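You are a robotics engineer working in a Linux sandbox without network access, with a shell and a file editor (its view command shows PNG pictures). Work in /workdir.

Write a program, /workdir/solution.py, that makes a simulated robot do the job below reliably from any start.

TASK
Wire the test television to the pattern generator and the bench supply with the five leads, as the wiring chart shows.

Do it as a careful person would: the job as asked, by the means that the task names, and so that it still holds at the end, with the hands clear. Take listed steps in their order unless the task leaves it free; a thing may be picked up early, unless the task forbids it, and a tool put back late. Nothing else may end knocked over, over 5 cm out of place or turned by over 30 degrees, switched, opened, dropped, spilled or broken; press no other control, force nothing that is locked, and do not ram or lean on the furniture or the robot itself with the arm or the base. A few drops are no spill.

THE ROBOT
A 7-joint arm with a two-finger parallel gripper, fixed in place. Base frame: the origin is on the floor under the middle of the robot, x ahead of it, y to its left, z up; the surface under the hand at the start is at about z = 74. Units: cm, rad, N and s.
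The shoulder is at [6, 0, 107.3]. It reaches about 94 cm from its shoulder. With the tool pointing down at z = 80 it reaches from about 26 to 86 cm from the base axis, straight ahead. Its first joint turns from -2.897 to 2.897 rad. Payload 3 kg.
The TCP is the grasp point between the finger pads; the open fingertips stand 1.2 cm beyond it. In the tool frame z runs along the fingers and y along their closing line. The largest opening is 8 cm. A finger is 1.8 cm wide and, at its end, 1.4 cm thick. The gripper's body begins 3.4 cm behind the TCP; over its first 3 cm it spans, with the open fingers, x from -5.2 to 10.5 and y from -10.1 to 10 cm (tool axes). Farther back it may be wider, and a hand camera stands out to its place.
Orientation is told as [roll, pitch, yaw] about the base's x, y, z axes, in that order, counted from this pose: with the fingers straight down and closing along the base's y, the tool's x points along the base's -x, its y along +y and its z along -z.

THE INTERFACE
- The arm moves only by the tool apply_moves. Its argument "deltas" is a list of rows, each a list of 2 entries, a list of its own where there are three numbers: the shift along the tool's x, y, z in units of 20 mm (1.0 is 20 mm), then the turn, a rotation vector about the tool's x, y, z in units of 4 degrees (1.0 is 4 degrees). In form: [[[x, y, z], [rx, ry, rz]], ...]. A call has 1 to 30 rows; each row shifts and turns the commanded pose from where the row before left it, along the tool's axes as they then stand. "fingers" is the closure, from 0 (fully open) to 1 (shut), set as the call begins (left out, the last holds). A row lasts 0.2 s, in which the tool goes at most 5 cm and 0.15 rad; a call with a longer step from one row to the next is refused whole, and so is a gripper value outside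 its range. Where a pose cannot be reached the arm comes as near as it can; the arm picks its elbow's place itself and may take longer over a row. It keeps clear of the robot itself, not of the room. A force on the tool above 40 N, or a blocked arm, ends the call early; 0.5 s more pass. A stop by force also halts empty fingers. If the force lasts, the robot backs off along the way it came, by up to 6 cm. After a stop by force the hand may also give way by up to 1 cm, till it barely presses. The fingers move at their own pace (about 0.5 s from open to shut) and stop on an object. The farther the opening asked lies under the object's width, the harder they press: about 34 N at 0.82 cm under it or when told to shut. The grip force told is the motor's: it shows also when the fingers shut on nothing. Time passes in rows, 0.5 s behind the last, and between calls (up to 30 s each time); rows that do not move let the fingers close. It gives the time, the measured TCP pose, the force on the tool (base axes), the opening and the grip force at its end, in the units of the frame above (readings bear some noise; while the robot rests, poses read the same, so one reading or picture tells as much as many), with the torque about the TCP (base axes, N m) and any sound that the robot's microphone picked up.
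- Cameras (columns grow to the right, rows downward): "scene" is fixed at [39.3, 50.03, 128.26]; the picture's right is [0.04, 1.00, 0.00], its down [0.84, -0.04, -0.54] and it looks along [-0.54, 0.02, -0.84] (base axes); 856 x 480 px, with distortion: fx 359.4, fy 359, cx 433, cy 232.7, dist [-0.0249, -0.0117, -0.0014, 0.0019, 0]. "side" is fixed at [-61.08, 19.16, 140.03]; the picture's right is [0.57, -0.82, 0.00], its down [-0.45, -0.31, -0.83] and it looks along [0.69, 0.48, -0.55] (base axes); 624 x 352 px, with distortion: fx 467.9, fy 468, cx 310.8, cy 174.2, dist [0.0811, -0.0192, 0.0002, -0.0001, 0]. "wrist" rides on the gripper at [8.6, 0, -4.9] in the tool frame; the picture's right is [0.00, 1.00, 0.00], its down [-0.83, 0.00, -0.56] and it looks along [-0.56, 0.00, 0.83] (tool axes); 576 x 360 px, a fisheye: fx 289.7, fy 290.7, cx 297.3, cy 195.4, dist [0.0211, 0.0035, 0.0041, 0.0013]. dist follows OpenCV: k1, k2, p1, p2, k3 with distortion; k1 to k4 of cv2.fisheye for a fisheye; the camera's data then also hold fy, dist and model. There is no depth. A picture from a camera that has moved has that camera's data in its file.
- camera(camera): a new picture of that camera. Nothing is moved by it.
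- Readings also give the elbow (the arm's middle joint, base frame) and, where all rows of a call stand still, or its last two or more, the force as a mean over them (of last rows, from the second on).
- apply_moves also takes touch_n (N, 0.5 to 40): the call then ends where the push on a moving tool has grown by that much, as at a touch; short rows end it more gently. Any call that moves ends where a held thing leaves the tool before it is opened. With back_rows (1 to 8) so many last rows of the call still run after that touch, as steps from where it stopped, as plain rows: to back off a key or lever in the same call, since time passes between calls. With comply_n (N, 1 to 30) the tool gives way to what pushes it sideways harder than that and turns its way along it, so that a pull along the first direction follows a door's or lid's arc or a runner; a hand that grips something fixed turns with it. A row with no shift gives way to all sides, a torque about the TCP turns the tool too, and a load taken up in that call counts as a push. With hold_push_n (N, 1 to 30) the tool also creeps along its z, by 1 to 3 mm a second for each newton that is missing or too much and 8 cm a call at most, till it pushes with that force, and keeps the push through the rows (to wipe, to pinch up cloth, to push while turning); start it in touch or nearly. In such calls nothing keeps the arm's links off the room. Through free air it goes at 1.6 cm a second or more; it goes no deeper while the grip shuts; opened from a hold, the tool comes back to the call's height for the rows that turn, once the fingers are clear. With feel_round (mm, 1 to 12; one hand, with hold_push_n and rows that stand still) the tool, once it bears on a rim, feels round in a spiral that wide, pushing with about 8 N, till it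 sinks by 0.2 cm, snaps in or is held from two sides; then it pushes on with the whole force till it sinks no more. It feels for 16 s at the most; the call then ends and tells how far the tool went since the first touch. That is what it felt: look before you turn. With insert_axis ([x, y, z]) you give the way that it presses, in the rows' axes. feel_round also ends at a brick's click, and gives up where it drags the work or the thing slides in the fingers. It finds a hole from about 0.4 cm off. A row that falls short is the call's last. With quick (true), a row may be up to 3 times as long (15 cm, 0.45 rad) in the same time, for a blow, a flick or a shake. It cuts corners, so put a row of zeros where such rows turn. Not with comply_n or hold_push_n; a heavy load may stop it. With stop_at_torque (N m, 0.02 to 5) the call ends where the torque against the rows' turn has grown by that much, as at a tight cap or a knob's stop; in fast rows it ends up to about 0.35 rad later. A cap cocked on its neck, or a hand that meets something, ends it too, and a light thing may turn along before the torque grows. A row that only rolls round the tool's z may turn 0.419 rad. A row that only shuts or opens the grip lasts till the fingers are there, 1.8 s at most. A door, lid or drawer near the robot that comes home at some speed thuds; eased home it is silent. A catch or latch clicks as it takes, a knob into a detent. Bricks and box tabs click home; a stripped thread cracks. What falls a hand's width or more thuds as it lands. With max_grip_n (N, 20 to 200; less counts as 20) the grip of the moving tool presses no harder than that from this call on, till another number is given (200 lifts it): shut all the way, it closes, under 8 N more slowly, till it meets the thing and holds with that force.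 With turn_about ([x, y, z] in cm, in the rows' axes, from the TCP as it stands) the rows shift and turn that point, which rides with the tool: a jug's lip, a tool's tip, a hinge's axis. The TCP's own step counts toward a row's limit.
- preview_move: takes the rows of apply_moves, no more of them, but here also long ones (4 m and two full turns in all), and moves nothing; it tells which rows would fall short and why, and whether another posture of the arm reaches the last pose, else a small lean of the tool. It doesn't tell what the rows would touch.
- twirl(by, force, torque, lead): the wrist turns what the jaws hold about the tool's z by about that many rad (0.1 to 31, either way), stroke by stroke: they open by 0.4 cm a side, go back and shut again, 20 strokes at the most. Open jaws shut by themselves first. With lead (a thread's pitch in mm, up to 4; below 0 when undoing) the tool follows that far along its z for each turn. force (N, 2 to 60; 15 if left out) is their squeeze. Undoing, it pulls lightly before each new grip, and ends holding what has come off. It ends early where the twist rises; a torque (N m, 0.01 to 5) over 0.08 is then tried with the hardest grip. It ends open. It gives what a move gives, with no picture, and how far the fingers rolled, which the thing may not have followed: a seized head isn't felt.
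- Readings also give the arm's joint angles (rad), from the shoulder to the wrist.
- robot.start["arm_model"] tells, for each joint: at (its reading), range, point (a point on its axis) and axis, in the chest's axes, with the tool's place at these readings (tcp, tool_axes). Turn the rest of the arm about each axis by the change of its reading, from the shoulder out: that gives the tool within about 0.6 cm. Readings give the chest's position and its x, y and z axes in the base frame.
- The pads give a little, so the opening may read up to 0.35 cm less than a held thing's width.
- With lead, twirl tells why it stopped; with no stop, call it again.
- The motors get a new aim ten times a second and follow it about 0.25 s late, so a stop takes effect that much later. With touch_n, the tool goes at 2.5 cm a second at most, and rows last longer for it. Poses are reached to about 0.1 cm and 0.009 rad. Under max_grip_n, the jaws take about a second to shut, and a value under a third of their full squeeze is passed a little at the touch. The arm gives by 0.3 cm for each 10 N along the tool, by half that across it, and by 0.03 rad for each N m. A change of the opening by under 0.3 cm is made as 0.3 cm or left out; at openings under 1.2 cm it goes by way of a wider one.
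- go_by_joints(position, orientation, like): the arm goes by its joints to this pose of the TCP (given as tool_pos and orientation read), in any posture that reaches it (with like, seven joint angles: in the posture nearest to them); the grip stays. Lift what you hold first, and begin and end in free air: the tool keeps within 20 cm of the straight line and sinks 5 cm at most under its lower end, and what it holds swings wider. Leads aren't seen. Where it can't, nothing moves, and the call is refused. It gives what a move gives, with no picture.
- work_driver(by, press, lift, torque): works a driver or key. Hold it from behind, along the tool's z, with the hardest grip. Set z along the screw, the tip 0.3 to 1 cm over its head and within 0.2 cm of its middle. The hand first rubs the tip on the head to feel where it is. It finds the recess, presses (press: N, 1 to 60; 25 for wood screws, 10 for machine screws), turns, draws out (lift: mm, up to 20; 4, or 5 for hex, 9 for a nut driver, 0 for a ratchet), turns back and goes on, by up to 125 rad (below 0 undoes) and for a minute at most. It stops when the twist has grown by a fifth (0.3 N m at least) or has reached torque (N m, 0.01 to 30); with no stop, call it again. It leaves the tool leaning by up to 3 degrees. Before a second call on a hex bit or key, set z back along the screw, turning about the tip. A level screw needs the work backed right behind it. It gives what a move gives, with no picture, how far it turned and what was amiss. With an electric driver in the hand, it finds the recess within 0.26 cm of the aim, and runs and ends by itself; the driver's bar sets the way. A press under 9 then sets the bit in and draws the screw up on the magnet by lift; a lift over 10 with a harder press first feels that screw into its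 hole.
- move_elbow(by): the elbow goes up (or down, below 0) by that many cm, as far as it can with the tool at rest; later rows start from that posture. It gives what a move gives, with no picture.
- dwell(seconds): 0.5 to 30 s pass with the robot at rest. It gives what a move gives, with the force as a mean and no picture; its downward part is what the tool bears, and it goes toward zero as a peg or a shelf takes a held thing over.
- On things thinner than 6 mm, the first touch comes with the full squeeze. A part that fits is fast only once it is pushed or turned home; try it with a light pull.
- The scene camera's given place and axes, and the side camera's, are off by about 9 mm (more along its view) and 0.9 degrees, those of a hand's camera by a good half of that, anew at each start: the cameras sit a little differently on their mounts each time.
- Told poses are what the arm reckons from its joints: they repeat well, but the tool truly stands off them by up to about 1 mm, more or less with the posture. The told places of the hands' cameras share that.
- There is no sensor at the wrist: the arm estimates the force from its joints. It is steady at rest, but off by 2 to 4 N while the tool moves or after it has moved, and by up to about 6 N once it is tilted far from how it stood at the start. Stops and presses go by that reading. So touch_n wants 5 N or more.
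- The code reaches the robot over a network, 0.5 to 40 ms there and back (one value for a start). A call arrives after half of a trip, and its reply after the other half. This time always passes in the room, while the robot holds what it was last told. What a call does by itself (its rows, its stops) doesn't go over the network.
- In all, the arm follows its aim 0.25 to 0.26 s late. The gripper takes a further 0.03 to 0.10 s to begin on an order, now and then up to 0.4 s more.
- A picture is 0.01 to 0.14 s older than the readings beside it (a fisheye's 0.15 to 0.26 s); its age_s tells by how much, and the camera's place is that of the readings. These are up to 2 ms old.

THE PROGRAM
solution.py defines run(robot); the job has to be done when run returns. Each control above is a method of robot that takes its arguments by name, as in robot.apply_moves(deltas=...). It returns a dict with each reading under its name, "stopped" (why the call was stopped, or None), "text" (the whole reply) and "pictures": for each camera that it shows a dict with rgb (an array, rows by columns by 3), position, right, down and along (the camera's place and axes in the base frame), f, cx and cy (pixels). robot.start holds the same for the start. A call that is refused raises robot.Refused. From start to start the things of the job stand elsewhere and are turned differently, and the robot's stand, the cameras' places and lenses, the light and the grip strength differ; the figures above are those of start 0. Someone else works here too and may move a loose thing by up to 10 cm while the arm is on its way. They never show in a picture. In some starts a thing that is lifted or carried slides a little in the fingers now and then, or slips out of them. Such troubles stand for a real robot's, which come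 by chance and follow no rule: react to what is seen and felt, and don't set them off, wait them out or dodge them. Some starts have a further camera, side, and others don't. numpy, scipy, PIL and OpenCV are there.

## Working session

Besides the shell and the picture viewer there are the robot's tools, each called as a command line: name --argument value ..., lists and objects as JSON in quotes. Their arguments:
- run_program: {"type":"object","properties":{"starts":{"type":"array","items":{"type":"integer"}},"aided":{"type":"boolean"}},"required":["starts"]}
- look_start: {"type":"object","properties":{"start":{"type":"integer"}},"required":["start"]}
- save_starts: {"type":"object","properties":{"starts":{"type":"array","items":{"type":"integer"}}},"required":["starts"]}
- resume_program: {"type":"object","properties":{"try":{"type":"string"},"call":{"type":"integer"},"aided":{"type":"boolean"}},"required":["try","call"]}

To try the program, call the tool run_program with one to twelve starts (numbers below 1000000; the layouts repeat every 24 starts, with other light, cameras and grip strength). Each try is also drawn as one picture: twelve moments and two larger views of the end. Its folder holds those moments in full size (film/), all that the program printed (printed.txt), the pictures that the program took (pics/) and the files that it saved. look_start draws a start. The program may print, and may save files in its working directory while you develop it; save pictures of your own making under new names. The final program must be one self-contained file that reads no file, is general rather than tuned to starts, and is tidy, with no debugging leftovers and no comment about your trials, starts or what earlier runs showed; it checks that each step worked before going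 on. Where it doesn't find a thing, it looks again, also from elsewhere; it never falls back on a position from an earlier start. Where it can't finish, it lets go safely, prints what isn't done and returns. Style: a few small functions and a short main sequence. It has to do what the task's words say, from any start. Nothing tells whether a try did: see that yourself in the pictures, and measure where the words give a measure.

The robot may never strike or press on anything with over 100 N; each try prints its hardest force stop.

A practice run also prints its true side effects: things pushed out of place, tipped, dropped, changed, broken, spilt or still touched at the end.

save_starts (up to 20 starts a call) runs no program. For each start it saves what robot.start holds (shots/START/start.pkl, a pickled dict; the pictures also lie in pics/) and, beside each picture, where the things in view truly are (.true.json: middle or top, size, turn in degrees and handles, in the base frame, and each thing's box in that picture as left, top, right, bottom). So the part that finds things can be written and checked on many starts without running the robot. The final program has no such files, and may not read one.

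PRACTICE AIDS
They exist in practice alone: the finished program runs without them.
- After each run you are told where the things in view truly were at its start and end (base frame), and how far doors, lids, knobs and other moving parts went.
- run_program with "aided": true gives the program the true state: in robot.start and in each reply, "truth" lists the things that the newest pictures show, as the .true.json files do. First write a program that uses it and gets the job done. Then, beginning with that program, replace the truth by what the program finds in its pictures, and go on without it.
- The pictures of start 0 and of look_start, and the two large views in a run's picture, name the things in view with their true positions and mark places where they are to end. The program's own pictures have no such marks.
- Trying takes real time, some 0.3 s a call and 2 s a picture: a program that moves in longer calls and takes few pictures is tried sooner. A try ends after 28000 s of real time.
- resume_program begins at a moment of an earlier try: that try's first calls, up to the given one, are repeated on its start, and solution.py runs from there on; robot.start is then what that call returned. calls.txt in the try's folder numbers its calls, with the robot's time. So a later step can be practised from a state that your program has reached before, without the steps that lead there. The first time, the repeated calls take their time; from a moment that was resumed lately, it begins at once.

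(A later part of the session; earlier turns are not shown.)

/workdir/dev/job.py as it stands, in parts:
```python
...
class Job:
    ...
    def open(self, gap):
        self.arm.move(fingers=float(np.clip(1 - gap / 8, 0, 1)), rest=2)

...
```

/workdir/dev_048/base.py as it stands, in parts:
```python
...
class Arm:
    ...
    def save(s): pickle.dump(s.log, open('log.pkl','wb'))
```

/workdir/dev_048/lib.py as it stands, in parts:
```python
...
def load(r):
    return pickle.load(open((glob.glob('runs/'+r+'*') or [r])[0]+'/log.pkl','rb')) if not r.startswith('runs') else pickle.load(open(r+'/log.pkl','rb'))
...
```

```bash
cd /workdir && sed -n 122,140p runs/057_start268/notes.txt | cut -c1-260; sed -n 185,212p runs/057_start268/notes.txt | cut -c1-260; sed -n 57,80p runs/057_start268/notes.txt | cut -c1-260; cat dev/core.py
```

```text
t 429.4 blu(-25,14)0.99 bla(-29,10)0.98 whi(-35,24)0.99 red(-29,17)0.95 
  options plug-blu-25:2.4 lay_-blu-25:6.3 lay_-bla-29:6.7 lay_-whi-35:11.0 plug-bla-29:11.3 lay_-red-29:12.1 plug-red-29:48.7 plug-whi-35:55.5
48 PLUG_IN blue (-25.2+14.3j) grip (-0.3-1.7j) 1.77 0.17 5.68
  close (0.13+0.05j) -0.03 0.97
  down (-24.7+16.1j) 1.71 F [ 2  0 -1] gap 5.66 
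  step 5.2 5.15 0.0 [1.7, 0.4, -0.5] 
  step 4.8 4.76 0.0 [1.7, 0.3, -0.4] 
  step 4.4 4.35 0.1 [1.9, 0.7, -0.2] 
  step 4.0 3.96 0.0 [1.4, 1.1, -0.4] 
  step 3.6 3.54 0.0 [1.4, 1.3, -0.4] 
  step 3.2 3.15 0.1 [1.5, 1.0, -1.2] 
  step 2.8 2.76 0.0 [1.5, 1.1, -0.8] 
  step 2.4 2.35 0.0 [1.2, 0.7, -1.0] 
  step 2.0 1.96 0.3 [1.3, 0.8, -0.2] 
  step 1.6 1.61 2.3 [1.2, 0.5, 0.2] 
  shut (-24.7+15.7j) 2.52 F [0 0 5] gap 0.62 row 1: F passed its limit at 40 N (the 
  resync [-0.08 -0.05 -0.18]
t 461.3 blu(-25,14)0.99 bla(-29,10)0.98 whi(-36,22)0.99 red(-30,16)0.96 {'blue'}
   likeness blue 0.97 0.05 -0.06
t 577.8 blu(-24,13)0.99 whi(-34,25)0.99 red(-29,16)0.99 
  options plug-blu-24:5.8 lay_-blu-24:7.3 lay_-red-29:9.8 plug-red-29:21.4 lay_-whi-34:32.0 plug-whi-34:40.5
65 PLUG_IN blue (-24.4+13j) grip (-0.3-2.9j) 1.77 0.17 8
  close (0.12+0.07j) 0.63 0.98
  down (-24.4+15.8j) 2.17 F [ 0  0 -1] gap 8.0 
  step 7.6 7.59 0.1 [-0.5, 0.0, -0.7] 
  step 7.2 7.2 0.0 [-0.6, 0.0, -0.6] 
  step 6.8 6.81 0.0 [-0.5, 0.0, -0.6] 
  step 6.4 6.39 0.5 [-0.8, 0.8, -0.4] 
  step 6.0 6.0 0.1 [-0.6, 0.7, -0.9] 
  step 5.6 5.59 0.1 [-0.6, 0.9, -0.8] 
  step 5.2 5.2 0.0 [0.0, 1.5, -0.9] 
  step 4.8 4.81 0.1 [-0.2, 1.7, -0.7] 
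  step 4.4 4.39 0.1 [-0.2, 1.8, -0.7] 
  step 4.0 4.0 0.2 [-0.4, 1.4, 0.0] 
  step 3.6 3.61 0.1 [-0.1, 1.3, -0.1] 
  step 3.2 3.22 0.1 [0.4, 0.4, 0.4] 
  step 2.8 2.81 0.3 [0.5, 0.7, -0.3] 
  step 2.4 2.42 0.3 [0.5, 0.9, 0.2] 
  step 2.0 2.0 0.5 [0.5, 1.0, 0.4] 
  step 1.6 1.61 0.2 [0.2, 1.5, 1.2] 
  level (-24.4+15.7j) 1.92 F [-1  0  3] gap 1.24 row 9: F changed by as much as was aske
  shut (-24.4+15.8j) 1.91 F [-1 -1  3] gap 1.15 
  carried (-12.2+8.8j) 8.44 F [1 1 0] gap 1.13 
  pre (-12.1+3.3j) 5.76 F [ 0  1 -1] gap 1.13 
  feel (-12.3+1.8j) 5.69 F [ 0 -2  0] gap 1.13 row 5: it sank and bears again, or is held from two sides;  heard: snap
  short (-0.12+0.08j)
t 634.9 whi(-34,24)0.99 red(-29,16)0.99 
t 258.6 blu(18,13)0.99 blu(-32,13)0.94 bla(-27,11)0.97 bla(23,9)0.98 yel(-26,27)0.99 whi(-40,12)0.99 red(-28,17)0.99 
  options plug-bla23:3.4 rake-bla23:3.4 lay_-whi-40:4.0 lay_-red-28:4.1 lay_-blu18:5.2 lay_-bla23:6.7 plug-blu-32:7.8 plug-bla-27:11.1
29 PLUG_IN black (23.4+8.7j) grip (-0.3+2.3j) 1.62 0.17 7.64
  close (-0.26-0.03j) -0.78 0.93
  down (22.7+10.9j) 1.53 F [ 0 -1  1] gap 7.59 
  step 7.2 7.2 0.0 [-0.3, -1.1, 0.6] 
  step 6.8 6.81 0.1 [-0.7, -0.8, 0.5] 
  step 6.4 6.39 0.1 [-0.7, -0.8, 0.5] 
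  step 6.0 6.0 0.4 [-0.6, -0.7, 0.5] 
  step 5.6 5.59 0.2 [-0.6, -0.8, 0.4] 
  step 5.2 5.2 0.1 [-0.7, -0.4, 0.9] 
  step 4.8 4.81 0.0 [-0.7, -0.5, 0.8] 
  step 4.4 4.39 0.1 [-1.0, -0.2, 1.0] 
  step 4.0 4.0 0.2 [-1.1, 0.0, 1.3] 
  step 3.6 3.61 0.1 [-1.0, -0.1, 1.2] 
  step 3.2 3.2 0.0 [-0.8, -0.5, 0.8] 
  step 2.8 2.81 0.8 [-0.7, -0.3, 0.5] 
  step 2.4 2.42 0.1 [-0.6, -0.5, 0.4] 
  shut (22.7+10.9j) 1.52 F [-1 -1  0] gap 2.0 
  carried (11.1+8.9j) 8.43 F [-1  0  0] gap 2.0 
  pre (11.1+3.3j) 5.33 F [0 0 1] gap 2.0 
  feel (11+2j) 5.36 F [ 1 -2  0] gap 2.0 row 5: it sank and bears again, or is held from two sides;  heard: snap
  short (-0.1+0.1j)
t 309.2 blu(18,13)0.99 blu(-33,13)0.96 bla(-28,11)0.97 yel(-26,27)0.99 whi(-40,12)0.99 red(-28,17)0.99 
"""Wires the test television to the pattern generator and the bench supply.

The hand camera first finds the sockets. Then each round looks at the mat, weighs what can be done and does one step:
it rakes a plug away from the boxes, lays it in a free place, or plugs it in. A last look checks every socket.
Lengths are in cm and angles in rad.
"""
from collections import namedtuple

import cv2
import numpy as np
from scipy import ndimage
from scipy.optimize import least_squares
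from scipy.spatial.transform import Rotation

# The wiring chart: each lead's two sockets, as a box and a count of sockets to the left of that box's reference one
# (12 V on the supply, the white audio socket on the generator and on the television).
CHART = {"blue": (("supply", 0), ("television", 4)),
         "black": (("generator", 3), ("television", 2)),
         "yellow": (("generator", 1), ("television", 1)),
         "white": (("generator", 0), ("television", 0)),
         "red": (("generator", -1), ("television", -1))}

TABLE = 74.0
SOCKET_Z = TABLE + 4.5
PITCH = 3.7  # from one socket to the next
RING = 0.95  # radius of a socket's coloured ring
FACING = -1j  # the direction towards the panels
UP = np.array([0.0, 0.0, 1.0])
SHOULDER = np.array([6.0, 0.0, 107.3])
TOOL_DOWN = np.diag([-1.0, 1.0, -1.0])
STILL = [[0, 0, 0], [0, 0, 0]]
GENTLY = 0.8  # length of a row close to the boxes and the mat
# Joint angles that swing the forearm clear of the robot's camera mast, fold it in and pass it in front of the mast.
ROUND_THE_MAST = [[0.7, -1.0, 1.5, 2.1, 0.3, 1.1, 1.8], [2.0, -1.3, 0.2, 2.1, 1.0, 2.4, 1.1],
                  [1.8, -1.3, -0.7, 2.1, 0.2, 2.1, 0.2]]


# ---------------------------------------------------------------- The arm and its camera

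def turn(rotvec):
    return Rotation.from_rotvec(rotvec).as_matrix()


def heading(yaw):
    return np.array([np.cos(yaw), np.sin(yaw), 0.0])


def unit(z):
    return z / abs(z)


def wrap(angle):
    return (angle + np.pi) % (2 * np.pi) - np.pi


def tool_axes(pose):
    return Rotation.from_euler("xyz", pose[3:]).as_matrix() @ TOOL_DOWN


def make_pose(pos, roll, pitch, yaw):
    """Six numbers, with the yaw counted the way the wrist can turn there."""
    middle = np.arctan2(pos[1], pos[0]) + np.pi / 4
    return np.r_[pos, roll, pitch, middle + wrap(yaw - middle)]


class View:
    """A picture of the hand camera with its place corrected by the mount error."""

    def __init__(self, picture, mount, balance=None):
        self.picture = picture
        self.K = np.array([[picture["f"], 0, picture["cx"]], [0, picture["fy"], picture["cy"]], [0, 0, 1.0]])
        self.dist = np.array(picture["dist"], float)
        self.log = np.log(picture["rgb"].astype(np.float32) + 8)
        if balance is None:
            blueness = self.log[..., 2] - self.log[..., 0]
            mat = np.median(self.log[blueness > np.percentile(blueness, 70)], axis=0)
            balance = mat - mat.mean() - np.float32([-0.24, 0.04, 0.20])
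        self.balance = balance
        self.log -= balance
        self.fingertips = np.inf  # the row below which the fingers are in the picture
        self.mounted(mount)

    def mounted(self, mount):
        told = np.array([self.picture[k] for k in ("right", "down", "along")], float)
        self.eye = self.picture["position"] + mount[:3] @ told
        self.axes = turn(mount[3:]) @ told
        return self

    def project(self, points):
        c = (np.asarray(points, float) - self.eye) @ self.axes.T
        r = np.hypot(c[..., 0], c[..., 1]) + 1e-9
        angle = np.arctan2(r, c[..., 2])
        scale = angle * np.polyval([*self.dist[::-1], 1], angle ** 2) / r
        return c[..., :2] * scale[..., None] * self.K.diagonal()[:2] + self.K[:2, 2]

    def rays(self, pixels):
        flat = cv2.fisheye.undistortPoints(np.reshape(pixels, (-1, 1, 2)).astype(float), self.K, self.dist)[:, 0]
        rays = np.c_[flat, np.ones(len(flat))] @ self.axes
        return rays / np.linalg.norm(rays, axis=1, keepdims=True)

    def sees(self, points, margin=3):
        uv = self.project(points)
        return np.all((uv > margin) & (uv < np.array(self.log.shape[1::-1]) - 1 - margin), axis=-1)

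    def sample(self, points, image=None):
        """Log colours at a two-dimensional array of points in space."""
        uv = self.project(points).astype(np.float32)
        return cv2.remap(self.log if image is None else image, uv, None, cv2.INTER_LINEAR, borderMode=cv2.BORDER_REPLICATE)


def grid(centre, across, down, width, height, step):
    a, b = np.meshgrid(np.arange(-width / 2, width / 2 + 1e-6, step), np.arange(-height / 2, height / 2 + 1e-6, step))
    return np.asarray(centre, float) + a[..., None] * across + b[..., None] * down


def blur(image, sigma):
    return cv2.GaussianBlur(image, (0, 0), sigma)


def peaks(score, size, least):
    return np.argwhere((score == ndimage.maximum_filter(score, size)) & (score > least))


class Arm:
    """Moves to poses in the base frame and keeps track of the commanded pose."""

    def __init__(self, robot):
        self.robot = robot
        self.mount = np.zeros(6)
        self.balance = None
        self.heard = ""
        self.read(robot.start)
        self.aim = self.pose
        self.settled = True

    def read(self, reply):
        self.reply = reply
        self.pose = make_pose(reply["tool_pos"], *reply["orientation"])
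        self.gap = reply["finger_gap"]
        self.heard += " ".join(line for line in reply["text"].splitlines() if line.startswith("heard"))

    def move(self, pose=None, step=3.0, rest=0, **options):
        """Goes straight to a pose; returns False if it did not get there."""
        pose = self.aim if pose is None else pose
        way = pose - self.aim
        path = np.linspace(self.aim, pose, int(max(np.linalg.norm(way[:3]) / step, np.linalg.norm(way[3:]) / 0.11)) + 2)
        rows = [[((b - a)[:3] @ tool_axes(a) / 2).tolist(),
                 (np.degrees(Rotation.from_matrix(tool_axes(a).T @ tool_axes(b)).as_rotvec()) / 4).tolist()]
                for a, b in zip(path, path[1:])] + [STILL] * rest
        for first in range(0, len(rows), 30):
            self.read(self.robot.apply_moves(deltas=rows[first:first + 30], **options))
            if self.reply["stopped"]:
                break
        miss = self.pose - pose
        arrived = not self.reply["stopped"] and np.linalg.norm(miss[:3]) < 0.35 and np.linalg.norm(miss[3:]) < 0.03
        self.aim = pose if arrived else self.pose
        self.settled = arrived and rest > 0
        return arrived

    def shift(self, by, **options):
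        return self.move(self.aim + np.r_[by, 0, 0, 0], **options)

    def settle_at(self, pose):
        """Goes to a pose, and once more if the readings show it off; returns False if it did not get there."""
        self.move(pose, step=GENTLY, rest=1)
        if not self.reply["stopped"] and np.linalg.norm((self.pose - pose)[:3]) > 0.15:
            note("  settle", (self.pose - pose)[:3])
            self.aim = self.pose
            self.move(pose, step=GENTLY, rest=1)
        return self.settled

    def twist(self):
        """How far the elbow has swung out of the arm's upright plane."""
        return abs(self.reply["joint angles"][2])

    def straighten_elbow(self):
        if self.twist() > 0.6:
            self.read(self.robot.move_elbow(by=10))
            self.settled = False
            note("  elbow", self.reply["joint angles"], self.reply["stopped"], self.pose - self.aim)

    def take_posture(self, angles):
        """Goes by the joints to these joint angles; returns False if there is no way there."""
        model = self.robot.start["arm_model"]
        tcp, axes = np.array(model["tcp"]), np.transpose(model["tool_axes"])
        for point, axis, change in list(zip(model["point"], model["axis"], np.subtract(angles, model["at"])))[::-1]:
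            rotation = turn(change * np.array(axis))
            tcp, axes = rotation @ (tcp - point) + point, rotation @ axes
        orientation = Rotation.from_matrix(axes @ TOOL_DOWN).as_euler("xyz")
        try:
            self.read(self.robot.go_by_joints(position=(tcp + SHOULDER[2] * UP).tolist(), orientation=orientation.tolist(),
                                              like=angles))
        except self.robot.Refused:
            note("  posture refused", angles)
            return False
        self.aim, self.settled = self.pose, False
        return True

    def unwind(self, bearing):
        """Goes to the plain posture at a bearing, round the camera mast if the forearm is caught behind it."""
        plain = [bearing, -0.29, 0, 2.26, 0, 1.18, 0]
        if not self.take_posture(plain) and self.pose[0] < 0:
            for angles in ROUND_THE_MAST + [plain]:
                self.take_posture(angles)

    def look(self):
        """A picture of the hand camera, taken at rest because it lags behind the readings."""
        if not self.settled:
            self.move(rest=2)
        if np.linalg.norm((self.pose - self.aim)[:3]) > 0.2:
            self.aim = self.pose
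        view = View(self.robot.camera(camera="wrist")["pictures"]["wrist"], self.mount, self.balance)
        view.fingertips = view.project(self.pose[:3] + tool_axes(self.pose) @ [1.1, 0, 1.3])[1]
        return view


# ---------------------------------------------------------------- Finding the sockets

def cord_heading(view):
    """Direction across the red and yellow cords, away from the robot, or None if none is in view."""
    points = grid([0, 0, TABLE + 0.3], heading(0), heading(np.pi / 2), 160, 160, 0.3)
    log = blur(view.sample(points), 0.7)
    warm = log[..., 0] - log[..., 2]
    ground = ndimage.median_filter(warm, 11)
    labels, count = ndimage.label((warm > 0) & (ground < -0.2) & view.sees(points)
                                  & (np.linalg.norm(points[..., :2], axis=-1) < 80), np.ones((3, 3)))
    cords = [p for p in (points[labels == k + 1][:, :2] for k in range(count)) if np.ptp(p, axis=0).max() > 6]
    if not cords:
        return None
    across = np.linalg.eigh(sum(np.cov(p.T) * len(p) for p in cords))[1][:, 0]
    across *= np.sign(across @ np.vstack(cords).mean(0))
    return np.arctan2(across[1], across[0])


def find_triples(view, yaw):
    """The white rings that stand between a yellow and a red one: generator first, then television."""
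    ahead, left = heading(yaw), heading(yaw + np.pi / 2)
    points = grid(75 * ahead - 10 * left + SOCKET_Z * UP, left, ahead, 110, 50, 0.2)
    r, g, b = np.moveaxis(view.sample(points), -1, 0)
    yellow, red, white = [(blur(m, 2.5) - blur(m, 8)) * view.sees(points) for m in (g - b, r - g, np.minimum(r, b))]
    triples = []
    for y in peaks(yellow, 9, 0.12):
        for q in peaks(red, 9, 0.12):
            span = points[tuple(y)] - points[tuple(q)]
            line = ndimage.map_coordinates(white, np.linspace(y, q, 5).T, order=1)
            score = min(yellow[tuple(y)], red[tuple(q)], line[2] - max(line[1], line[3]))
            if abs(np.linalg.norm(span) - 2 * PITCH) < 0.9 and span @ left > 1.6 * PITCH and score > 0.12:
                triples.append((score, points[tuple(q)] + span / 2, span / np.linalg.norm(span)))
    pairs = [(a[0] + b[0], a[1], b[1]) for a in triples for b in triples
             if 18 < (a[1] - b[1]) @ a[2] < 45 and all(np.linalg.norm(np.cross(a[1] - b[1], t[2])) < 4 for t in (a, b))]
    return max(pairs, key=lambda p: p[0])[1:] if pairs else None


def measure_ring(view, centre, left, reach):
    """Pixel of the middle of the socket ring within reach of centre, or None."""
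    step = 0.05
    points = grid(centre, -left, -UP, 2 * reach + 3, 2 * reach + 3, step)
    patch = blur(view.sample(points), 1.5)
    a, b = np.meshgrid(*[np.arange(-23, 24) * step] * 2)
    r = np.hypot(a, b) + 1e-9
    band = np.exp(-0.5 * ((r - RING) / 0.06) ** 2)
    drop = sum(cv2.filter2D(np.gradient(patch, step, axis=axis), -1, -band / band.sum() * c / r) for axis, c in ((1, a), (0, b)))
    drop = np.maximum(drop, 0)
    score = np.linalg.norm(drop, axis=-1) * (np.linalg.norm(points - centre, axis=-1) < reach)
    best = np.unravel_index(score.argmax(), score.shape)
    angles, radii = np.linspace(0, 2 * np.pi, 48, endpoint=False), np.arange(0.7, 1.3, 0.01)
    rim = np.outer(np.cos(angles), left) + np.outer(np.sin(angles), UP)
    spokes = points[best] + radii[:, None] * rim[:, None]
    if score[best] < 0.6 or not view.sees(spokes).all():
        return None
    slope = ndimage.gaussian_filter1d(np.exp(view.sample(spokes)) @ drop[best], 4, axis=1, order=1)
    edge = rim * radii[slope.argmin(1), None]
    fit = least_squares(lambda x: np.linalg.norm(edge - x[0] * left - x[1] * UP, axis=1) - x[2], [0, 0, RING],
                        loss="cauchy", f_scale=0.03)
    if np.mean(np.abs(fit.fun) < 0.06) < 0.8:
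        return None
    return view.project(points[best] + fit.x[0] * left + fit.x[1] * UP)


# The sockets of each box whose rings stand out from the panel.
RINGS = {"supply": (0, 1), "generator": (2, 1, 0, -1), "television": (4, 1, 0, -1, -2)}


class Bench:
    """The row of panels. A place is a complex number: cm to the left along them, plus 1j per cm in front of them."""

    def __init__(self, origins, yaw):
        self.origins, self.yaw = origins, yaw
        self.ahead, self.left = heading(yaw), heading(yaw + np.pi / 2)
        self.origin = origins["generator"] * [1, 1, 0] + TABLE * UP
        self.wall = self.mouth(("television", 0)).real - 22

    def socket(self, box, number):
        return self.origins[box] + number * PITCH * self.left

    def mouth(self, socket):
        return self.place(self.socket(*socket))

    def spot(self, place, height):
        return (self.origin + np.multiply.outer(np.real(place), self.left)
                - np.multiply.outer(np.imag(place), self.ahead) + np.multiply.outer(height, UP))

    def place(self, point):
        return (point - self.origin) @ (self.left - 1j * self.ahead)

    def pose(self, place, height, way=FACING, tilt=0.0, roll=0.0):
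        """The hand pointing along way, with the fingertips swung forward by tilt."""
        return make_pose(self.spot(place, height), roll, -tilt, self.yaw + np.angle(way / FACING))


def calibrate(views, bench):
    """Fits the places of the boxes and the camera's mount error to the rings seen in several views."""
    def unpack(x):
        for view in views:
            view.mounted(x[:6])
        return Bench(dict(zip(RINGS, x[7:].reshape(3, 3))), x[6])

    def misfit(x):
        fitted = unpack(x)
        pixels = [view.project(fitted.socket(*ring)) - pixel for view, ring, pixel in seen]
        return np.r_[np.ravel(pixels), (x - first) * weights]

    x = first = np.r_[np.zeros(6), bench.yaw, np.ravel([bench.origins[box] for box in RINGS])]
    weights = np.r_[[0.5] * 3, [30] * 3, [0.1] * 10]
    for reach in (1.6, 0.6):
        bench, seen = unpack(x), []
        for view in views:
            for ring in [(box, number) for box in RINGS for number in RINGS[box]]:
                ray = bench.socket(*ring) - view.eye
                if np.linalg.norm(ray) < min(30, 2 * ray @ bench.ahead) and view.sees(bench.socket(*ring)):
                    pixel = measure_ring(view, bench.socket(*ring), bench.left, reach)
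                    if pixel is not None:
                        seen.append((view, ring, pixel))
        if any(len({id(view) for view, ring, _ in seen if ring[0] == box}) < 2 for box in RINGS):
            return None
        fit = least_squares(misfit, x, loss="soft_l1", f_scale=0.5)
        x = fit.x
    error = np.median(np.abs(fit.fun[:2 * len(seen)]))
    note("calib", len(seen), round(error, 2), x[:3], np.degrees(x[3:7]))
    return (unpack(x), x[:6]) if error < 0.8 else None


def find_bench(arm):
    """Looks round from a safe height till the generator and the television are in view."""
    first = cord_heading(View(arm.robot.start["pictures"]["wrist"], arm.mount))
    first = np.arctan2(arm.pose[1], arm.pose[0]) if first is None else first
    yaws = first - np.copysign(1, first) * np.array([0.0, 0.3, -0.3, 0.7, -0.7, 1.1, -1.1, 1.5, -1.5, 1.9, 2.3])
    for yaw in yaws[abs(yaws) < 2.0]:
        if arm.twist() > 0.3:
            arm.unwind(yaw - 0.2)
        arm.move(make_pose(46 * heading(yaw - 0.2) + (TABLE + 30) * UP, 0, -0.25, yaw), rest=1, fingers=0.0)
        view = arm.look()
        found = find_triples(view, yaw)
        if found:
            arm.balance = view.balance
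            generator, television = found
            left = (generator - television) / np.linalg.norm(generator - television)
            origins = {"supply": generator + 5 * PITCH * left, "generator": generator, "television": television}
            return Bench(origins, np.arctan2(-left[0], left[1]))
    return None


# Where the hand looks at the rings from: along, in front of and above the panels, then yaw, tilt and roll in degrees.
SURVEY = [(17, 6, 14, 0, 25, 0), (12, 8, 15, 35, 5, 0), (4, 6, 14, 0, 25, 20), (0, 6, 13, -35, 20, 0),
          (-10, 8, 16, 0, 10, -20), (-20, 6, 13, 30, 25, 0), (-24, 5, 12, 0, 25, 0), (-29, 7, 14, -35, 5, 0)]


def survey(arm):
    """The bench, measured from close by, or None if it was not found."""
    for attempt in range(3):
        bench = find_bench(arm)
        if bench is None:
            return None
        views = []
        arm.move(bench.pose(15 + 12j, 22, tilt=0.25))
        for s, d, h, *angles in SURVEY:
            yaw, tilt, roll = np.radians(angles)
            arm.move(bench.pose(complex(s, d + attempt), h + attempt, FACING * np.exp(1j * yaw), tilt, roll), rest=1)
            arm.straighten_elbow()
            views.append(arm.look())
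        arm.shift(8 * UP - 8 * bench.ahead)
        result = calibrate(views, bench)
        if result:
            bench, arm.mount = result
            return bench
    return None
```

```bash
cd /workdir && cat dev/plan.py; ls runs/057_start268/pics | sed -n 40,60p
```

```text
# ---------------------------------------------------------------- Choosing the next step

GRIP_TILT = 0.17  # keeps the hand clear of the boxes' upper edges
OVER_AXIS = 1.12  # from a plug's axis up to the grasp point
HOME = 1.5  # from the panel to the middle of a plug that is in
DEEP = 10.5  # nearer to the panels than this, the hand has little room
ANCHOR = 21  # how far along its cord a moved plug leaves the cord at rest
Grip = namedtuple("Grip", "place height way tilt opening")
Step = namedtuple("Step", "cost action plug grip")
NO_STEP = Step(0, None, None, None)

# The hand's outline: (forward, above the grasp point, half width) of its body, camera, fingertips and front box.
EDGES = [(1.8, 3.4, 10.1), (-1.8, 3.4, 10.1), (3.2, 5.5, 10.1), (-3.2, 5.5, 10.1), (-7.7, 5.2, 2), (-9.7, 4, 2),
         (0.9, -1.1, 1.4), (-0.9, -1.1, 1.4), *((forward, 4.43, 2.2) for forward in np.linspace(3.4, 5.2, 10))]
HULL = np.array([(forward, y, above) for forward, above, half in EDGES for y in np.linspace(-half, half, int(half) + 3)])

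# How far aside and askew the open fingers may stand from a plug; they draw it in and straighten it as they shut.
OFFSETS = [(0.58 * k, 0) for k in range(-5, 6)] + [(0, skew) for skew in (0.25, -0.25, 0.45, -0.45)]

# How the hand rakes: (way, tilt, height, how far its lowest edge trails, where its back comes low, extra cost).
RAKES = ((FACING, 0.35, 1.5, 0.43, 10.5, 0), (-FACING, -0.7, 1.54, -0.09, 6.8, 2.5))


def in_socket(bench, lead, socket, out=0.0):
    """A plug that sits in a socket, with its cord arching towards the middle of the bench, and the grip on it."""
    mouth, inward = bench.mouth(socket), 1 if socket[0] == "television" else -1
    cord = np.linspace(mouth + 5j, mouth + 17j + 11 * inward, ANCHOR + 1)
    plug = Plug(lead, mouth + 1j * (HOME + out), FACING, SOCKET_Z - TABLE, cord, 1, 0)
    return plug, Grip(plug.place + 0.3j, plug.height + 0.8, FACING, GRIP_TILT, WIDTH[lead] + 0.9)


def cheapest(steps):
    return min(steps, key=lambda step: step.cost, default=None)


class Plan:
    """Weighs what can be done next with the loose plugs as they lie."""

    def __init__(self, bench, mat, empty, tried):
        self.bench, self.mat, self.empty, self.tried = bench, mat, empty, tried
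        self.filled = [bench.mouth(s) for lead in CHART for s in CHART[lead] if s not in empty[lead]]
        found = {lead: [p for p in mat.plugs(lead) if not self.is_in(p)] for lead in CHART}
        self.plugs = [plug for lead in CHART for plug in found[lead][:len(empty[lead])]]
        self.miscounted = {lead for lead in CHART if sum(p.score > 0.83 for p in found[lead]) != len(empty[lead])}

    def is_in(self, plug):
        """Whether what looks like a plug is one that sits in a socket, or only the start of such a plug's cord."""
        raised = plug.place + plug.slant * (SOCKET_Z - TABLE - plug.height)
        own = [raised - self.bench.mouth(s) for s in CHART[plug.lead] if s not in self.empty[plug.lead]]
        return (abs(plug.way - FACING) < 0.5 and any(abs(raised - mouth - 2j) < 1.8 for mouth in self.filled)
                or plug.score < 0.8 and any(abs(apart.real) < 1.5 and apart.imag < 11 for apart in own))

    def fits(self, grip, also=()):
        """Whether the arm reaches a grip with the hand clear of the boxes, the wall and the plugs that are in."""
        pose = self.bench.pose(*grip[:4])
        bearing = np.arctan2(pose[1], pose[0])
        wrist = pose[:3] - 20.7 * tool_axes(pose)[:, 2] - 8.8 * heading(bearing) - SHOULDER
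        if not (29 < np.linalg.norm(wrist) < 70 and abs(pose[5] - bearing - np.pi / 4) < 2.72 + 0.35 * abs(grip.tilt)):
            return False
        side = (HULL[:, 0] + 1j * HULL[:, 2]) * np.exp(1j * grip.tilt)
        places = grip.place + grip.way * (side.real + 1j * HULL[:, 1])
        s, d = places.real, places.imag
        top = np.where(d < 0.25, np.where(s < self.bench.mouth(("television", 5)).real, 7.1, 10.2), 0.0)
        top[s > self.bench.mouth(("supply", 3.8)).real] += 3
        for mouth in [*self.filled, *also]:
            top = np.maximum(top, (abs(s - mouth.real) < 1.8) * np.interp(d, [5, 6, 9, 12], [5.5, 4.8, 4.5, 0]))
        return bool(np.all((grip.height + side.imag > top) & (s > self.bench.wall + 0.5)))

    def socket_for(self, plug):
        """The socket that a plug sits in, or the empty one on its side of the lead."""
        if plug.height == SOCKET_Z - TABLE:
            return min(CHART[plug.lead], key=lambda s: abs(self.bench.mouth(s) - plug.place))
        sockets = self.empty[plug.lead]
        mate = [p.place for p in self.plugs if p.lead == plug.lead and p is not plug] + [plug.cord[ANCHOR]]
        return sockets[0] if plug.place.real > mate[0].real else sockets[-1]

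    def side(self, plug):
        """+1 for the left end of a lead, -1 for the right one."""
        return -1 if self.socket_for(plug)[0] == "television" else 1

    def swung(self, plug, grip, place, way):
        """Where a grip goes when its plug is laid elsewhere; None if the wrist would wind a loop into the cord."""
        spin = way / plug.way
        target = grip._replace(place=place + (grip.place - plug.place) * spin, way=grip.way * spin)
        turned = self.bench.pose(*target[:4])[5] - self.bench.pose(*grip[:4])[5]
        wanted = np.angle(way * self.side(plug)) - np.angle(plug.way * self.side(plug))
        return target if abs(turned - wanted) < 1 else None

    def around(self, plug):
        """Maps of all things but this plug, and of those among them that stand higher than a cord."""
        places = self.mat.places
        tall = cv2.morphologyEx(self.mat.things, cv2.MORPH_OPEN, cv2.getStructuringElement(cv2.MORPH_ELLIPSE, (11, 11)))
        for other in self.plugs:
            tall[outline(other, places, 0.0)] = 1
        for mouth in self.filled:
            tall[(abs(places.real - mouth.real) < 1.5) & (places.imag < 10)] = 1
        keep = ~outline(plug, places, 0.35)
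        return np.maximum(self.mat.things, tall) * keep, tall * keep

    def area(self, image, place, way, *box):
        """How many square cm of a map are set within a rectangle about a place."""
        return self.mat.at(image, place + way * patch(*box)).sum() * 0.04

    def drag(self, plug, other):
        """How much another loose plug would be dragged along because its cord touches this plug or lies on its cord."""
        if other.lead == plug.lead or abs(other.place - plug.place) > 30:
            return 0
        half = WIDTH[plug.lead] / 2 + 0.7
        if self.area(self.mat.plain[other.lead], plug.place, plug.way, -2.3, 1.2, -half, half) > 0.15:
            return 7
        path = np.linspace(plug.cord[:ANCHOR], plug.cord[1:ANCHOR + 1], 6, endpoint=False).T.ravel()
        under = (self.mat.at(self.mat.colours[other.lead], path) > 0.7) & (abs(path - other.place) < 22)
        return 7 * (1 - under.argmax() / len(path)) * (under.sum() > 1)

    def burden(self, plug):
        """How much other leads lie on a plug and its cord."""
        others = sum(self.mat.plain[lead] for lead in LEADS if lead != plug.lead)
        on_plug = self.area(others, plug.place, plug.way, -2.4, 1.3 + PIN[plug.lead], -0.3, 0.3)
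        return min(4, 10 * on_plug) + sum(self.drag(plug, other) for other in self.plugs)

    def stretches(self, plug, count):
        """Number, place and direction of the points of a plug's cord that are plain to see."""
        plain = self.mat.at(self.mat.colours[plug.lead], plug.cord) > 0.35
        return [(k, plug.cord[k], unit(plug.cord[k - 1] - plug.cord[k + 1])) for k in range(1, count) if plain[k]]

    def holds(self, plug, low, tall):
        """The ways to take a plug by its body, with the fingertips above any cords that lie beside it."""
        for aside, skew in OFFSETS:
            opening = min(8, WIDTH[plug.lead] + 0.9 + 2 * abs(aside) + 3 * abs(skew))
            axis = plug.way * np.exp(1j * skew)
            for along in (-0.3, 0, -0.8):
                place, half = plug.place + plug.way * complex(along, aside), opening / 2 + 1.55
                cords, things = (self.area(image, place, axis, -1, 1.3, -half, half) for image in (low, tall))
                cost = 0.4 * abs(aside) + 5 * abs(skew) + 0.8 * abs(along + 0.3) + 8 * things + 0.7 * cords
                height = plug.height + OVER_AXIS - 0.15 * (cords < 0.05)
                for way, tilt in ((axis, GRIP_TILT), (axis, 0), (-axis, 0)):
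                    grip = Grip(place, height - 0.12 * (tilt == 0), way, tilt, opening)
                    if self.fits(grip):
                        yield cost + 0.2 * (tilt == 0), grip

    def pinches(self, plug, low):
        """The ways to take a plug by its cord, where nothing else lies."""
        for k, point, along in self.stretches(plug, 12):
            mess = sum(self.area(low, point, along * sign, -1.2, 1.2, 0.6, 2.3) for sign in (1, -1))
            for way, tilt in ((along, 0), (-along, 0), (along, 0.26), (-along, 0.26)):
                grip = Grip(point, 1.33 + 0.7 * tilt, way, tilt, 1.4)
                if self.fits(grip):
                    yield 2 + 0.25 * k + tilt + 25 * mess, grip

    def hooks(self, plug):
        """Where the shut fingers can come down behind a cord or its plug, each with a cost and the room left."""
        edges = [(0.2 * k, point) for k, point, along in self.stretches(plug, 38) if abs(along.real) > 0.6 and point.imag < 12]
        if abs(plug.way.real) > 0.6:
            rim = (WIDTH[plug.lead] / 2 + abs(plug.way.imag)) / abs(plug.way.real) - 0.4
            edges += [(2.5 + along, plug.place + along * plug.way - 1j * rim) for along in (-0.4, 0.5, 1.4)]
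        for cost, point in edges:
            for way, tilt, height, trail, back, extra in RAKES:
                grips = [(behind, Grip(point - 1j * (behind + trail), height, way, tilt, 0)) for behind in (0.85, 0.6, 0.37)]
                behind, grip = next((pair for pair in grips if self.fits(pair[1])), (0, None))
                if grip:
                    yield cost + extra + 3 * (0.85 - behind), grip, (point - grip.place).imag, back
                if behind > 0.8:
                    break

    def rakes(self, plug, low, tall):
        """The ways to draw a plug away from the boxes with hooked fingers; the opening stands for the stroke."""
        for cost, grip, room, back in self.hooks(plug) if plug.place.imag < 9.7 else ():
            cost += 2.4 * self.area(tall, grip.place, 1, -1.6, 1.6, -1.4, 0.8)
            cost += 0.6 * self.area(tall, grip.place, 1, -2.2, 2.2, back - 0.7, back + 0.7)
            for stroke in {max(1.5, goal - plug.place.imag) for goal in (8.8, 11.2)}:
                landing = 1.5 * min(3, self.area(tall, plug.place, 1, -3, 3, 0, stroke + 3.5))
                landing += 0.8 * (plug.place.imag + stroke < 11)
                mess = 0.6 * self.area(tall + 0.7 * low, grip.place, 1, -1.5, 1.5, room + 0.6, stroke + 1.5)
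                yield cost + landing + mess, grip._replace(opening=stroke + room - 0.6)

    def partings(self, plug, tall):
        """The ways to rake a plug that was hard to take away from what leaves no room for a finger beside it."""
        half = WIDTH[plug.lead] / 2
        for pull in (1j * plug.way, -1j * plug.way) if self.tries("plug_in", plug) + self.tries("lay_free", plug) else ():
            if self.area(tall, plug.place, -pull, half, half + 1.6, -1.3, 1.3) > 0.3:
                for way, tilt, height, trail, _, extra in RAKES:
                    grip = Grip(plug.place - pull * (half + 0.2 + trail), height, way * pull / 1j, tilt, 4)
                    if self.fits(grip) and self.fits(grip._replace(place=grip.place + 4 * pull)):
                        yield 1 + extra - pull.imag + 2 * self.area(tall, plug.place, pull, half, 6, -2, 2), grip

    def tries(self, action, plug):
        return self.tried.count((action, self.socket_for(plug)))

    def best(self, action, plug, grips):
        """The step with the cheapest of the grips, or None; chance varies a step that keeps being tried."""
        chance, spread = np.random.default_rng(len(self.tried)), 2 * max(0, self.tries(action, plug) - 2)
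        return cheapest(Step(cost + spread * chance.random(), action, plug, grip) for cost, grip in grips)

    def options(self, plug):
        """The best way to plug in, to move and to rake a plug, each a step or None."""
        low, tall = self.around(plug)
        holds, burden = list(self.holds(plug, low, tall)), self.burden(plug)
        mouth = self.bench.mouth(self.socket_for(plug))
        wiring = [(cost + burden + 3 * (plug.height > 1), grip) for cost, grip in holds
                  if grip.tilt and self.swung(plug, grip, mouth + 8j, FACING)]
        moving = [(cost + burden + 6 * (self.swung(plug, grip, mouth + 22j, self.side(plug)) is None), grip)
                  for cost, grip in [*holds, *self.pinches(plug, low)]]
        return (self.best("plug_in", plug, wiring), self.best("lay_free", plug, moving),
                self.best("rake", plug, [*self.rakes(plug, low, tall), *self.partings(plug, tall)]))

    def covers(self, socket, places):
        """Which places the cord from a socket would come to lie over."""
        aside = (places - self.bench.mouth(socket)).real * (-1 if socket[0] == "television" else 1)
        return (-14 < aside) & (aside < 3) & (places.imag < 21)

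    def harm(self, plug, other, wiring):
        """How much harder it gets to take another plug, by its own best wiring step, once this one is in."""
        socket = self.socket_for(plug)
        mouth = self.bench.mouth(socket)
        blocked = not self.fits(wiring.grip, [mouth]) if wiring else abs(other.place - mouth) < 16
        shut_in = other.place.imag < DEEP and abs((other.place - mouth).real) < 12
        return 0 if other is plug else 25 if blocked else 15 * (shut_in or self.covers(socket, other.place))

    def hinders(self, plug, other):
        """Whether a plug lies close to another one or where that is to be raked, or its cord lies against it."""
        apart, room = plug.place - other.place, 10 if other.place.imag < DEEP else 4
        return self.drag(other, plug) > 0 or abs(apart.real) < 6 and -3 < apart.imag < room

    def unplugging(self, plug):
        """The step that takes out the latest of the plugs whose cords arch over a loose one, or None."""
        over = [(lead, s) for lead in CHART for s in CHART[lead] if lead != plug.lead and s not in self.empty[lead]
                and abs((self.bench.mouth(s) - plug.place).real) < 14
                and self.area(self.mat.plain[lead], plug.place, 1, -4, 4, -4, 4) > 1]
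        if not over:
            return None
        latest = {socket: k for k, (_, socket) in enumerate(self.tried)}
        lead, socket = max(over, key=lambda pair: latest.get(pair[1], 0))
        failures = sum(s == self.socket_for(plug) for _, s in self.tried[latest.get(socket, 0):])
        cost = max(5, 16 - 4 * failures) + 12 * self.tried.count(("unplug", socket))
        return Step(cost, "unplug", *in_socket(self.bench, lead, socket))

    def choose(self):
        """The most promising next step, or None; steps that were tried before count for less."""
        def dearer(step, by):
            count = self.tries(step.action, step.plug)
            each = {"plug_in": 2.5, "rake": 0.7 * count, "lay_free": 7 * count}[step.action]
            return step._replace(cost=step.cost + by + each * count)

        options = [(plug, *self.options(plug)) for plug in self.plugs]
        deep = any(not wiring and (moving or raking) for _, wiring, moving, raking in options)
        cramped = [plug for plug, wiring, moving, raking in options if (wiring or raking or moving or NO_STEP).cost > 2.5]
        steps = [dearer(wiring, 25 * deep + 0.03 * abs(self.bench.mouth(self.socket_for(plug)) + 10)
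                        + sum(self.harm(plug, p, w) for p, w, _, _ in options)) for plug, wiring, _, _ in options if wiring]
        first = cheapest(steps)
        for plug, wiring, moving, raking in options:
            harmed = first and self.harm(first.plug, plug, wiring)
            if raking and (harmed or not wiring or wiring.cost > 1.5):
                steps.append(dearer(raking, 1))
            if moving:
                in_the_way = not wiring or any(self.hinders(plug, other) for other in cramped)
                steps.append(dearer(moving, 4 if in_the_way else 7 if harmed else 45))
            if not wiring or wiring.cost > 13 or self.tries("plug_in", plug):
                steps += filter(None, [self.unplugging(plug)])
        note("  options", " ".join(f"{a[:4]}-{p.lead[:3]}{p.place.real:.0f}:{c:.1f}" for c, a, p, g in sorted(steps, key=lambda s: s[0])[:8]))
        return cheapest(steps)

    def free_spot(self, plug, grip):
        """The grip moved to where its plug lies flat and free, out of the way, and without a pull on its cord."""
        low, tall = self.around(plug)
        for point in plug.cord[:12]:
            low[abs(self.mat.places - point) < 0.8] = 0
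        side, own = self.side(plug), self.socket_for(plug)
        places = patch(self.bench.wall + 8, 27, 13, 40, 1.0)
        slew = np.angle((places - plug.cord[ANCHOR]) * side)
        ways = side * np.exp(1j * np.clip(slew, -0.6, 0.6))
        cost = 0.15 * abs(places - plug.place) + 6 * (abs(places - plug.place) < 3) + 12 * np.maximum(0, abs(slew) - 0.6)
        cost += 0.6 * np.maximum(0, abs(abs(places - plug.cord[ANCHOR]) - 21.7) - 1.7)
        for image, room, stretch in ((tall, 4, [-2, 0, 2.5]), (low, 1.5, [-2, 0, 2.5]), (low, 0.7, np.arange(-7, -2, 0.7))):
            free = ndimage.distance_transform_edt(image == 0) * STEP
            cost += 3 * np.maximum(0, room - self.mat.at(free, places[:, None] + np.outer(ways, stretch)).min(1))
        cord = np.linspace(places, plug.cord[ANCHOR], 20)
        for other in self.plugs:
            if other.lead != plug.lead:
                cost += 1.5 * np.maximum(0, 4 - abs(cord - other.place).min(0))
                cost += 3 * (other.place.imag < 11) * (abs((places - other.place).real) < 7) * (places.imag < 17)
        cost += 9 * np.any([self.covers(s, places - 1.5j) | (abs(places - self.bench.mouth(s) - 12j) < 7)
                            for lead in CHART for s in CHART[lead] if s != own], axis=0)
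        for socket in set(CHART[plug.lead]) - {own, *self.empty[plug.lead]}:
            cost += 3 * np.maximum(0, abs(places - self.bench.mouth(socket) - 7j) - 39)
        for k in np.argsort(cost)[:400]:
            target = self.swung(plug, grip, places[k], ways[k])
            if target and self.fits(target) and self.fits(Grip(places[k], RADIUS + OVER_AXIS, ways[k], GRIP_TILT, 0)):
                return target._replace(height=min(target.height, RADIUS + OVER_AXIS))
        return grip._replace(place=complex(np.clip(grip.place.real, -30, 18), 22))
085_wrist.png
095_wrist.json
095_wrist.png
097_wrist.json
097_wrist.png
101_wrist.json
101_wrist.png
112_wrist.json
112_wrist.png
121_wrist.json
121_wrist.png
123_wrist.json
123_wrist.png
127_wrist.json
127_wrist.png
138_wrist.json
138_wrist.png
147_wrist.json
147_wrist.png
152_wrist.json
152_wrist.png
```

```bash
cd /workdir && ls runs/057_start268/pics | grep -E "^2[3-6]" | grep png; cat dev/mkres.sh; cat dev/dbg.py; for f in runs/057_*/notes.txt; do grep -B1 -E "^  (shut|level)" $f | grep step | awk '{print $2,$3,$4}'; done | sort -k3 -n | tail -15
```

```text
230_wrist.png
240_wrist.png
248_wrist.png
250_wrist.png
253_wrist.png
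256_wrist.png
258_wrist.png
260_wrist.png
263_wrist.png
# usage: mkres.sh RUN IDX  -> builds a solution.py that goes on from log entry IDX and prints the call number
cat > /workdir/dev/_res.py <<F

def main(robot):
    e=pickle.load(open('/workdir/runs/$1/log.pkl','rb'))[$2]
    arm=Arm(robot); arm.mount=e['mount']; arm.balance=e['balance']; job=Job(arm,Bench(*e['bench'])); TRACK.append(job); job.empty=e['empty']
    job.wire(); job.finish(); print('steps',len(job.tried))
F
sh /workdir/dev/build.sh dev/_res.py; grep camera /workdir/runs/$1/calls.txt | sed -n "$(($2+1))p"

import pickle, time, sys
np.set_printoptions(suppress=True, precision=2, linewidth=200)
LOG=[]; TRACK=[]; LIMIT=30
def look(self):
    if not self.settled: self.move(rest=2)
    if np.linalg.norm((self.pose - self.aim)[:3]) > 0.2: note('  resync',(self.pose-self.aim)[:3]); self.aim = self.pose
    rep=self.robot.camera(camera='wrist'); pic=dict(rep['pictures']['wrist'])
    v=View(pic,self.mount,self.balance); v.fingertips = v.project(self.pose[:3] + tool_axes(self.pose) @ [1.1, 0, 1.3])[1]
    job=TRACK[0] if TRACK else None
    LOG.append(dict(tag=sys._getframe(2 if sys._getframe(1).f_code.co_name=='look_from' else 1).f_code.co_name,pic=pic,pose=self.pose.copy(),truth=rep.get('truth'),gap=self.gap,mount=self.mount.copy(),balance=self.balance,clock=self.reply['clock'],
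        bench=(job.bench.origins,job.bench.yaw) if job else None, empty={k:list(x) for k,x in job.empty.items()} if job else None))
    return v
Arm.look=look
NOTES=open('notes.txt','w')
def note(*a):
    print(*[round(float(x),2) if isinstance(x,(float,np.floating)) else x for x in a],file=NOTES,flush=True)
def st(job,tag):
    arm=job.arm; r=arm.reply
    note(tag,np.round(job.bench.place(arm.pose[:3]),1),arm.pose[2]-TABLE,'F',np.round(r['force']).astype(int),'gap',arm.gap,(r['stopped'] or '')[:70].replace('stopped in row','row').replace('the force on the tool','F'),*[l for l in r['text'].split('\n') if 'heard' in l])
main=run
def run(robot):
    try: main(robot)
    finally: pickle.dump(LOG,open('log.pkl','wb'))
2.4 2.41 0.1
2.4 2.41 0.1
2.4 2.42 0.1
1.6 1.6 0.2
1.6 1.6 0.2
1.6 1.6 0.2
1.6 1.61 0.2
1.6 1.61 0.2
1.6 1.61 0.2
1.6 1.63 0.2
2.4 2.39 0.2
1.6 1.6 0.5
2.4 2.42 0.5
2.4 2.25 1.9
1.6 1.61 2.3
```

```bash
cd /workdir && ls runs/057_start268/pics | grep png | tr '\n' ' '; sed -n 236,266p runs/057_start268/calls.txt; python - <<'E'
import pickle,numpy as np
from PIL import Image
L=pickle.load(open('runs/057_start268/log.pkl','rb'))
for i in range(46,53): print(i,L[i]['tag'],L[i]['clock'])
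im=[Image.fromarray(L[i]['pic']['rgb']).resize((1152,720),Image.BICUBIC) for i in (48,)]
im[0].save('v/m.png')
E
```

```text
000_scene.png 000_side.png 000_wrist.png 003_wrist.png 009_wrist.png 011_wrist.png 016_wrist.png 018_wrist.png 021_wrist.png 023_wrist.png 025_wrist.png 028_wrist.png 033_wrist.png 035_wrist.png 049_wrist.png 052_wrist.png 066_wrist.png 068_wrist.png 072_wrist.png 085_wrist.png 095_wrist.png 097_wrist.png 101_wrist.png 112_wrist.png 121_wrist.png 123_wrist.png 127_wrist.png 138_wrist.png 147_wrist.png 152_wrist.png 164_wrist.png 166_wrist.png 170_wrist.png 192_wrist.png 200_wrist.png 202_wrist.png 206_wrist.png 217_wrist.png 224_wrist.png 226_wrist.png 230_wrist.png 240_wrist.png 248_wrist.png 250_wrist.png 253_wrist.png 256_wrist.png 258_wrist.png 260_wrist.png 263_wrist.png 277_wrist.png 279_wrist.png 282_wrist.png 300_wrist.png 303_wrist.png 306_wrist.png 308_wrist.png 310_wrist.png 312_wrist.png 315_wrist.png 330_wrist.png 332_wrist.png 336_wrist.png 345_wrist.png 353_wrist.png 355_wrist.png 358_wrist.png 372_wrist.png 374_wrist.png 377_wrist.png 405_wrist.png 412_wrist.png 414_wrist.png 418_wrist.png 428_wrist.png 435_wrist.png 440_wrist.png 443_wrist.png 445_wrist.png 447_wrist.png 449_wrist.png 452_wrist.png 462_wrist.png 471_wrist.png 473_wrist.png 475_wrist.png 477_wrist.png 236 418.6 s apply_moves
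237 419.9 s apply_moves
238 421.4 s apply_moves
239 426.0 s apply_moves
240 426.0 s camera
241 429.4 s apply_moves
242 429.4 s camera
243 434.6 s apply_moves
244 436.0 s apply_moves
245 436.0 s camera
246 437.8 s apply_moves
247 439.7 s apply_moves
248 440.8 s apply_moves
249 441.8 s apply_moves
250 442.7 s apply_moves
251 444.2 s apply_moves
252 445.1 s apply_moves
253 446.0 s apply_moves
254 447.0 s apply_moves
255 447.9 s apply_moves
256 448.9 s apply_moves
257 449.8 s apply_moves
258 450.7 s apply_moves
259 452.6 s apply_moves
260 454.0 s apply_moves
261 457.9 s apply_moves
262 457.9 s camera
263 461.3 s apply_moves
264 461.3 s camera
265 463.4 s apply_moves
266 465.7 s apply_moves
46 look_down 426.0
47 look_down 429.4
48 check_plug 436.0
49 look_down 457.9
50 look_down 461.3
51 inspect 465.7
52 inspect 467.7
```

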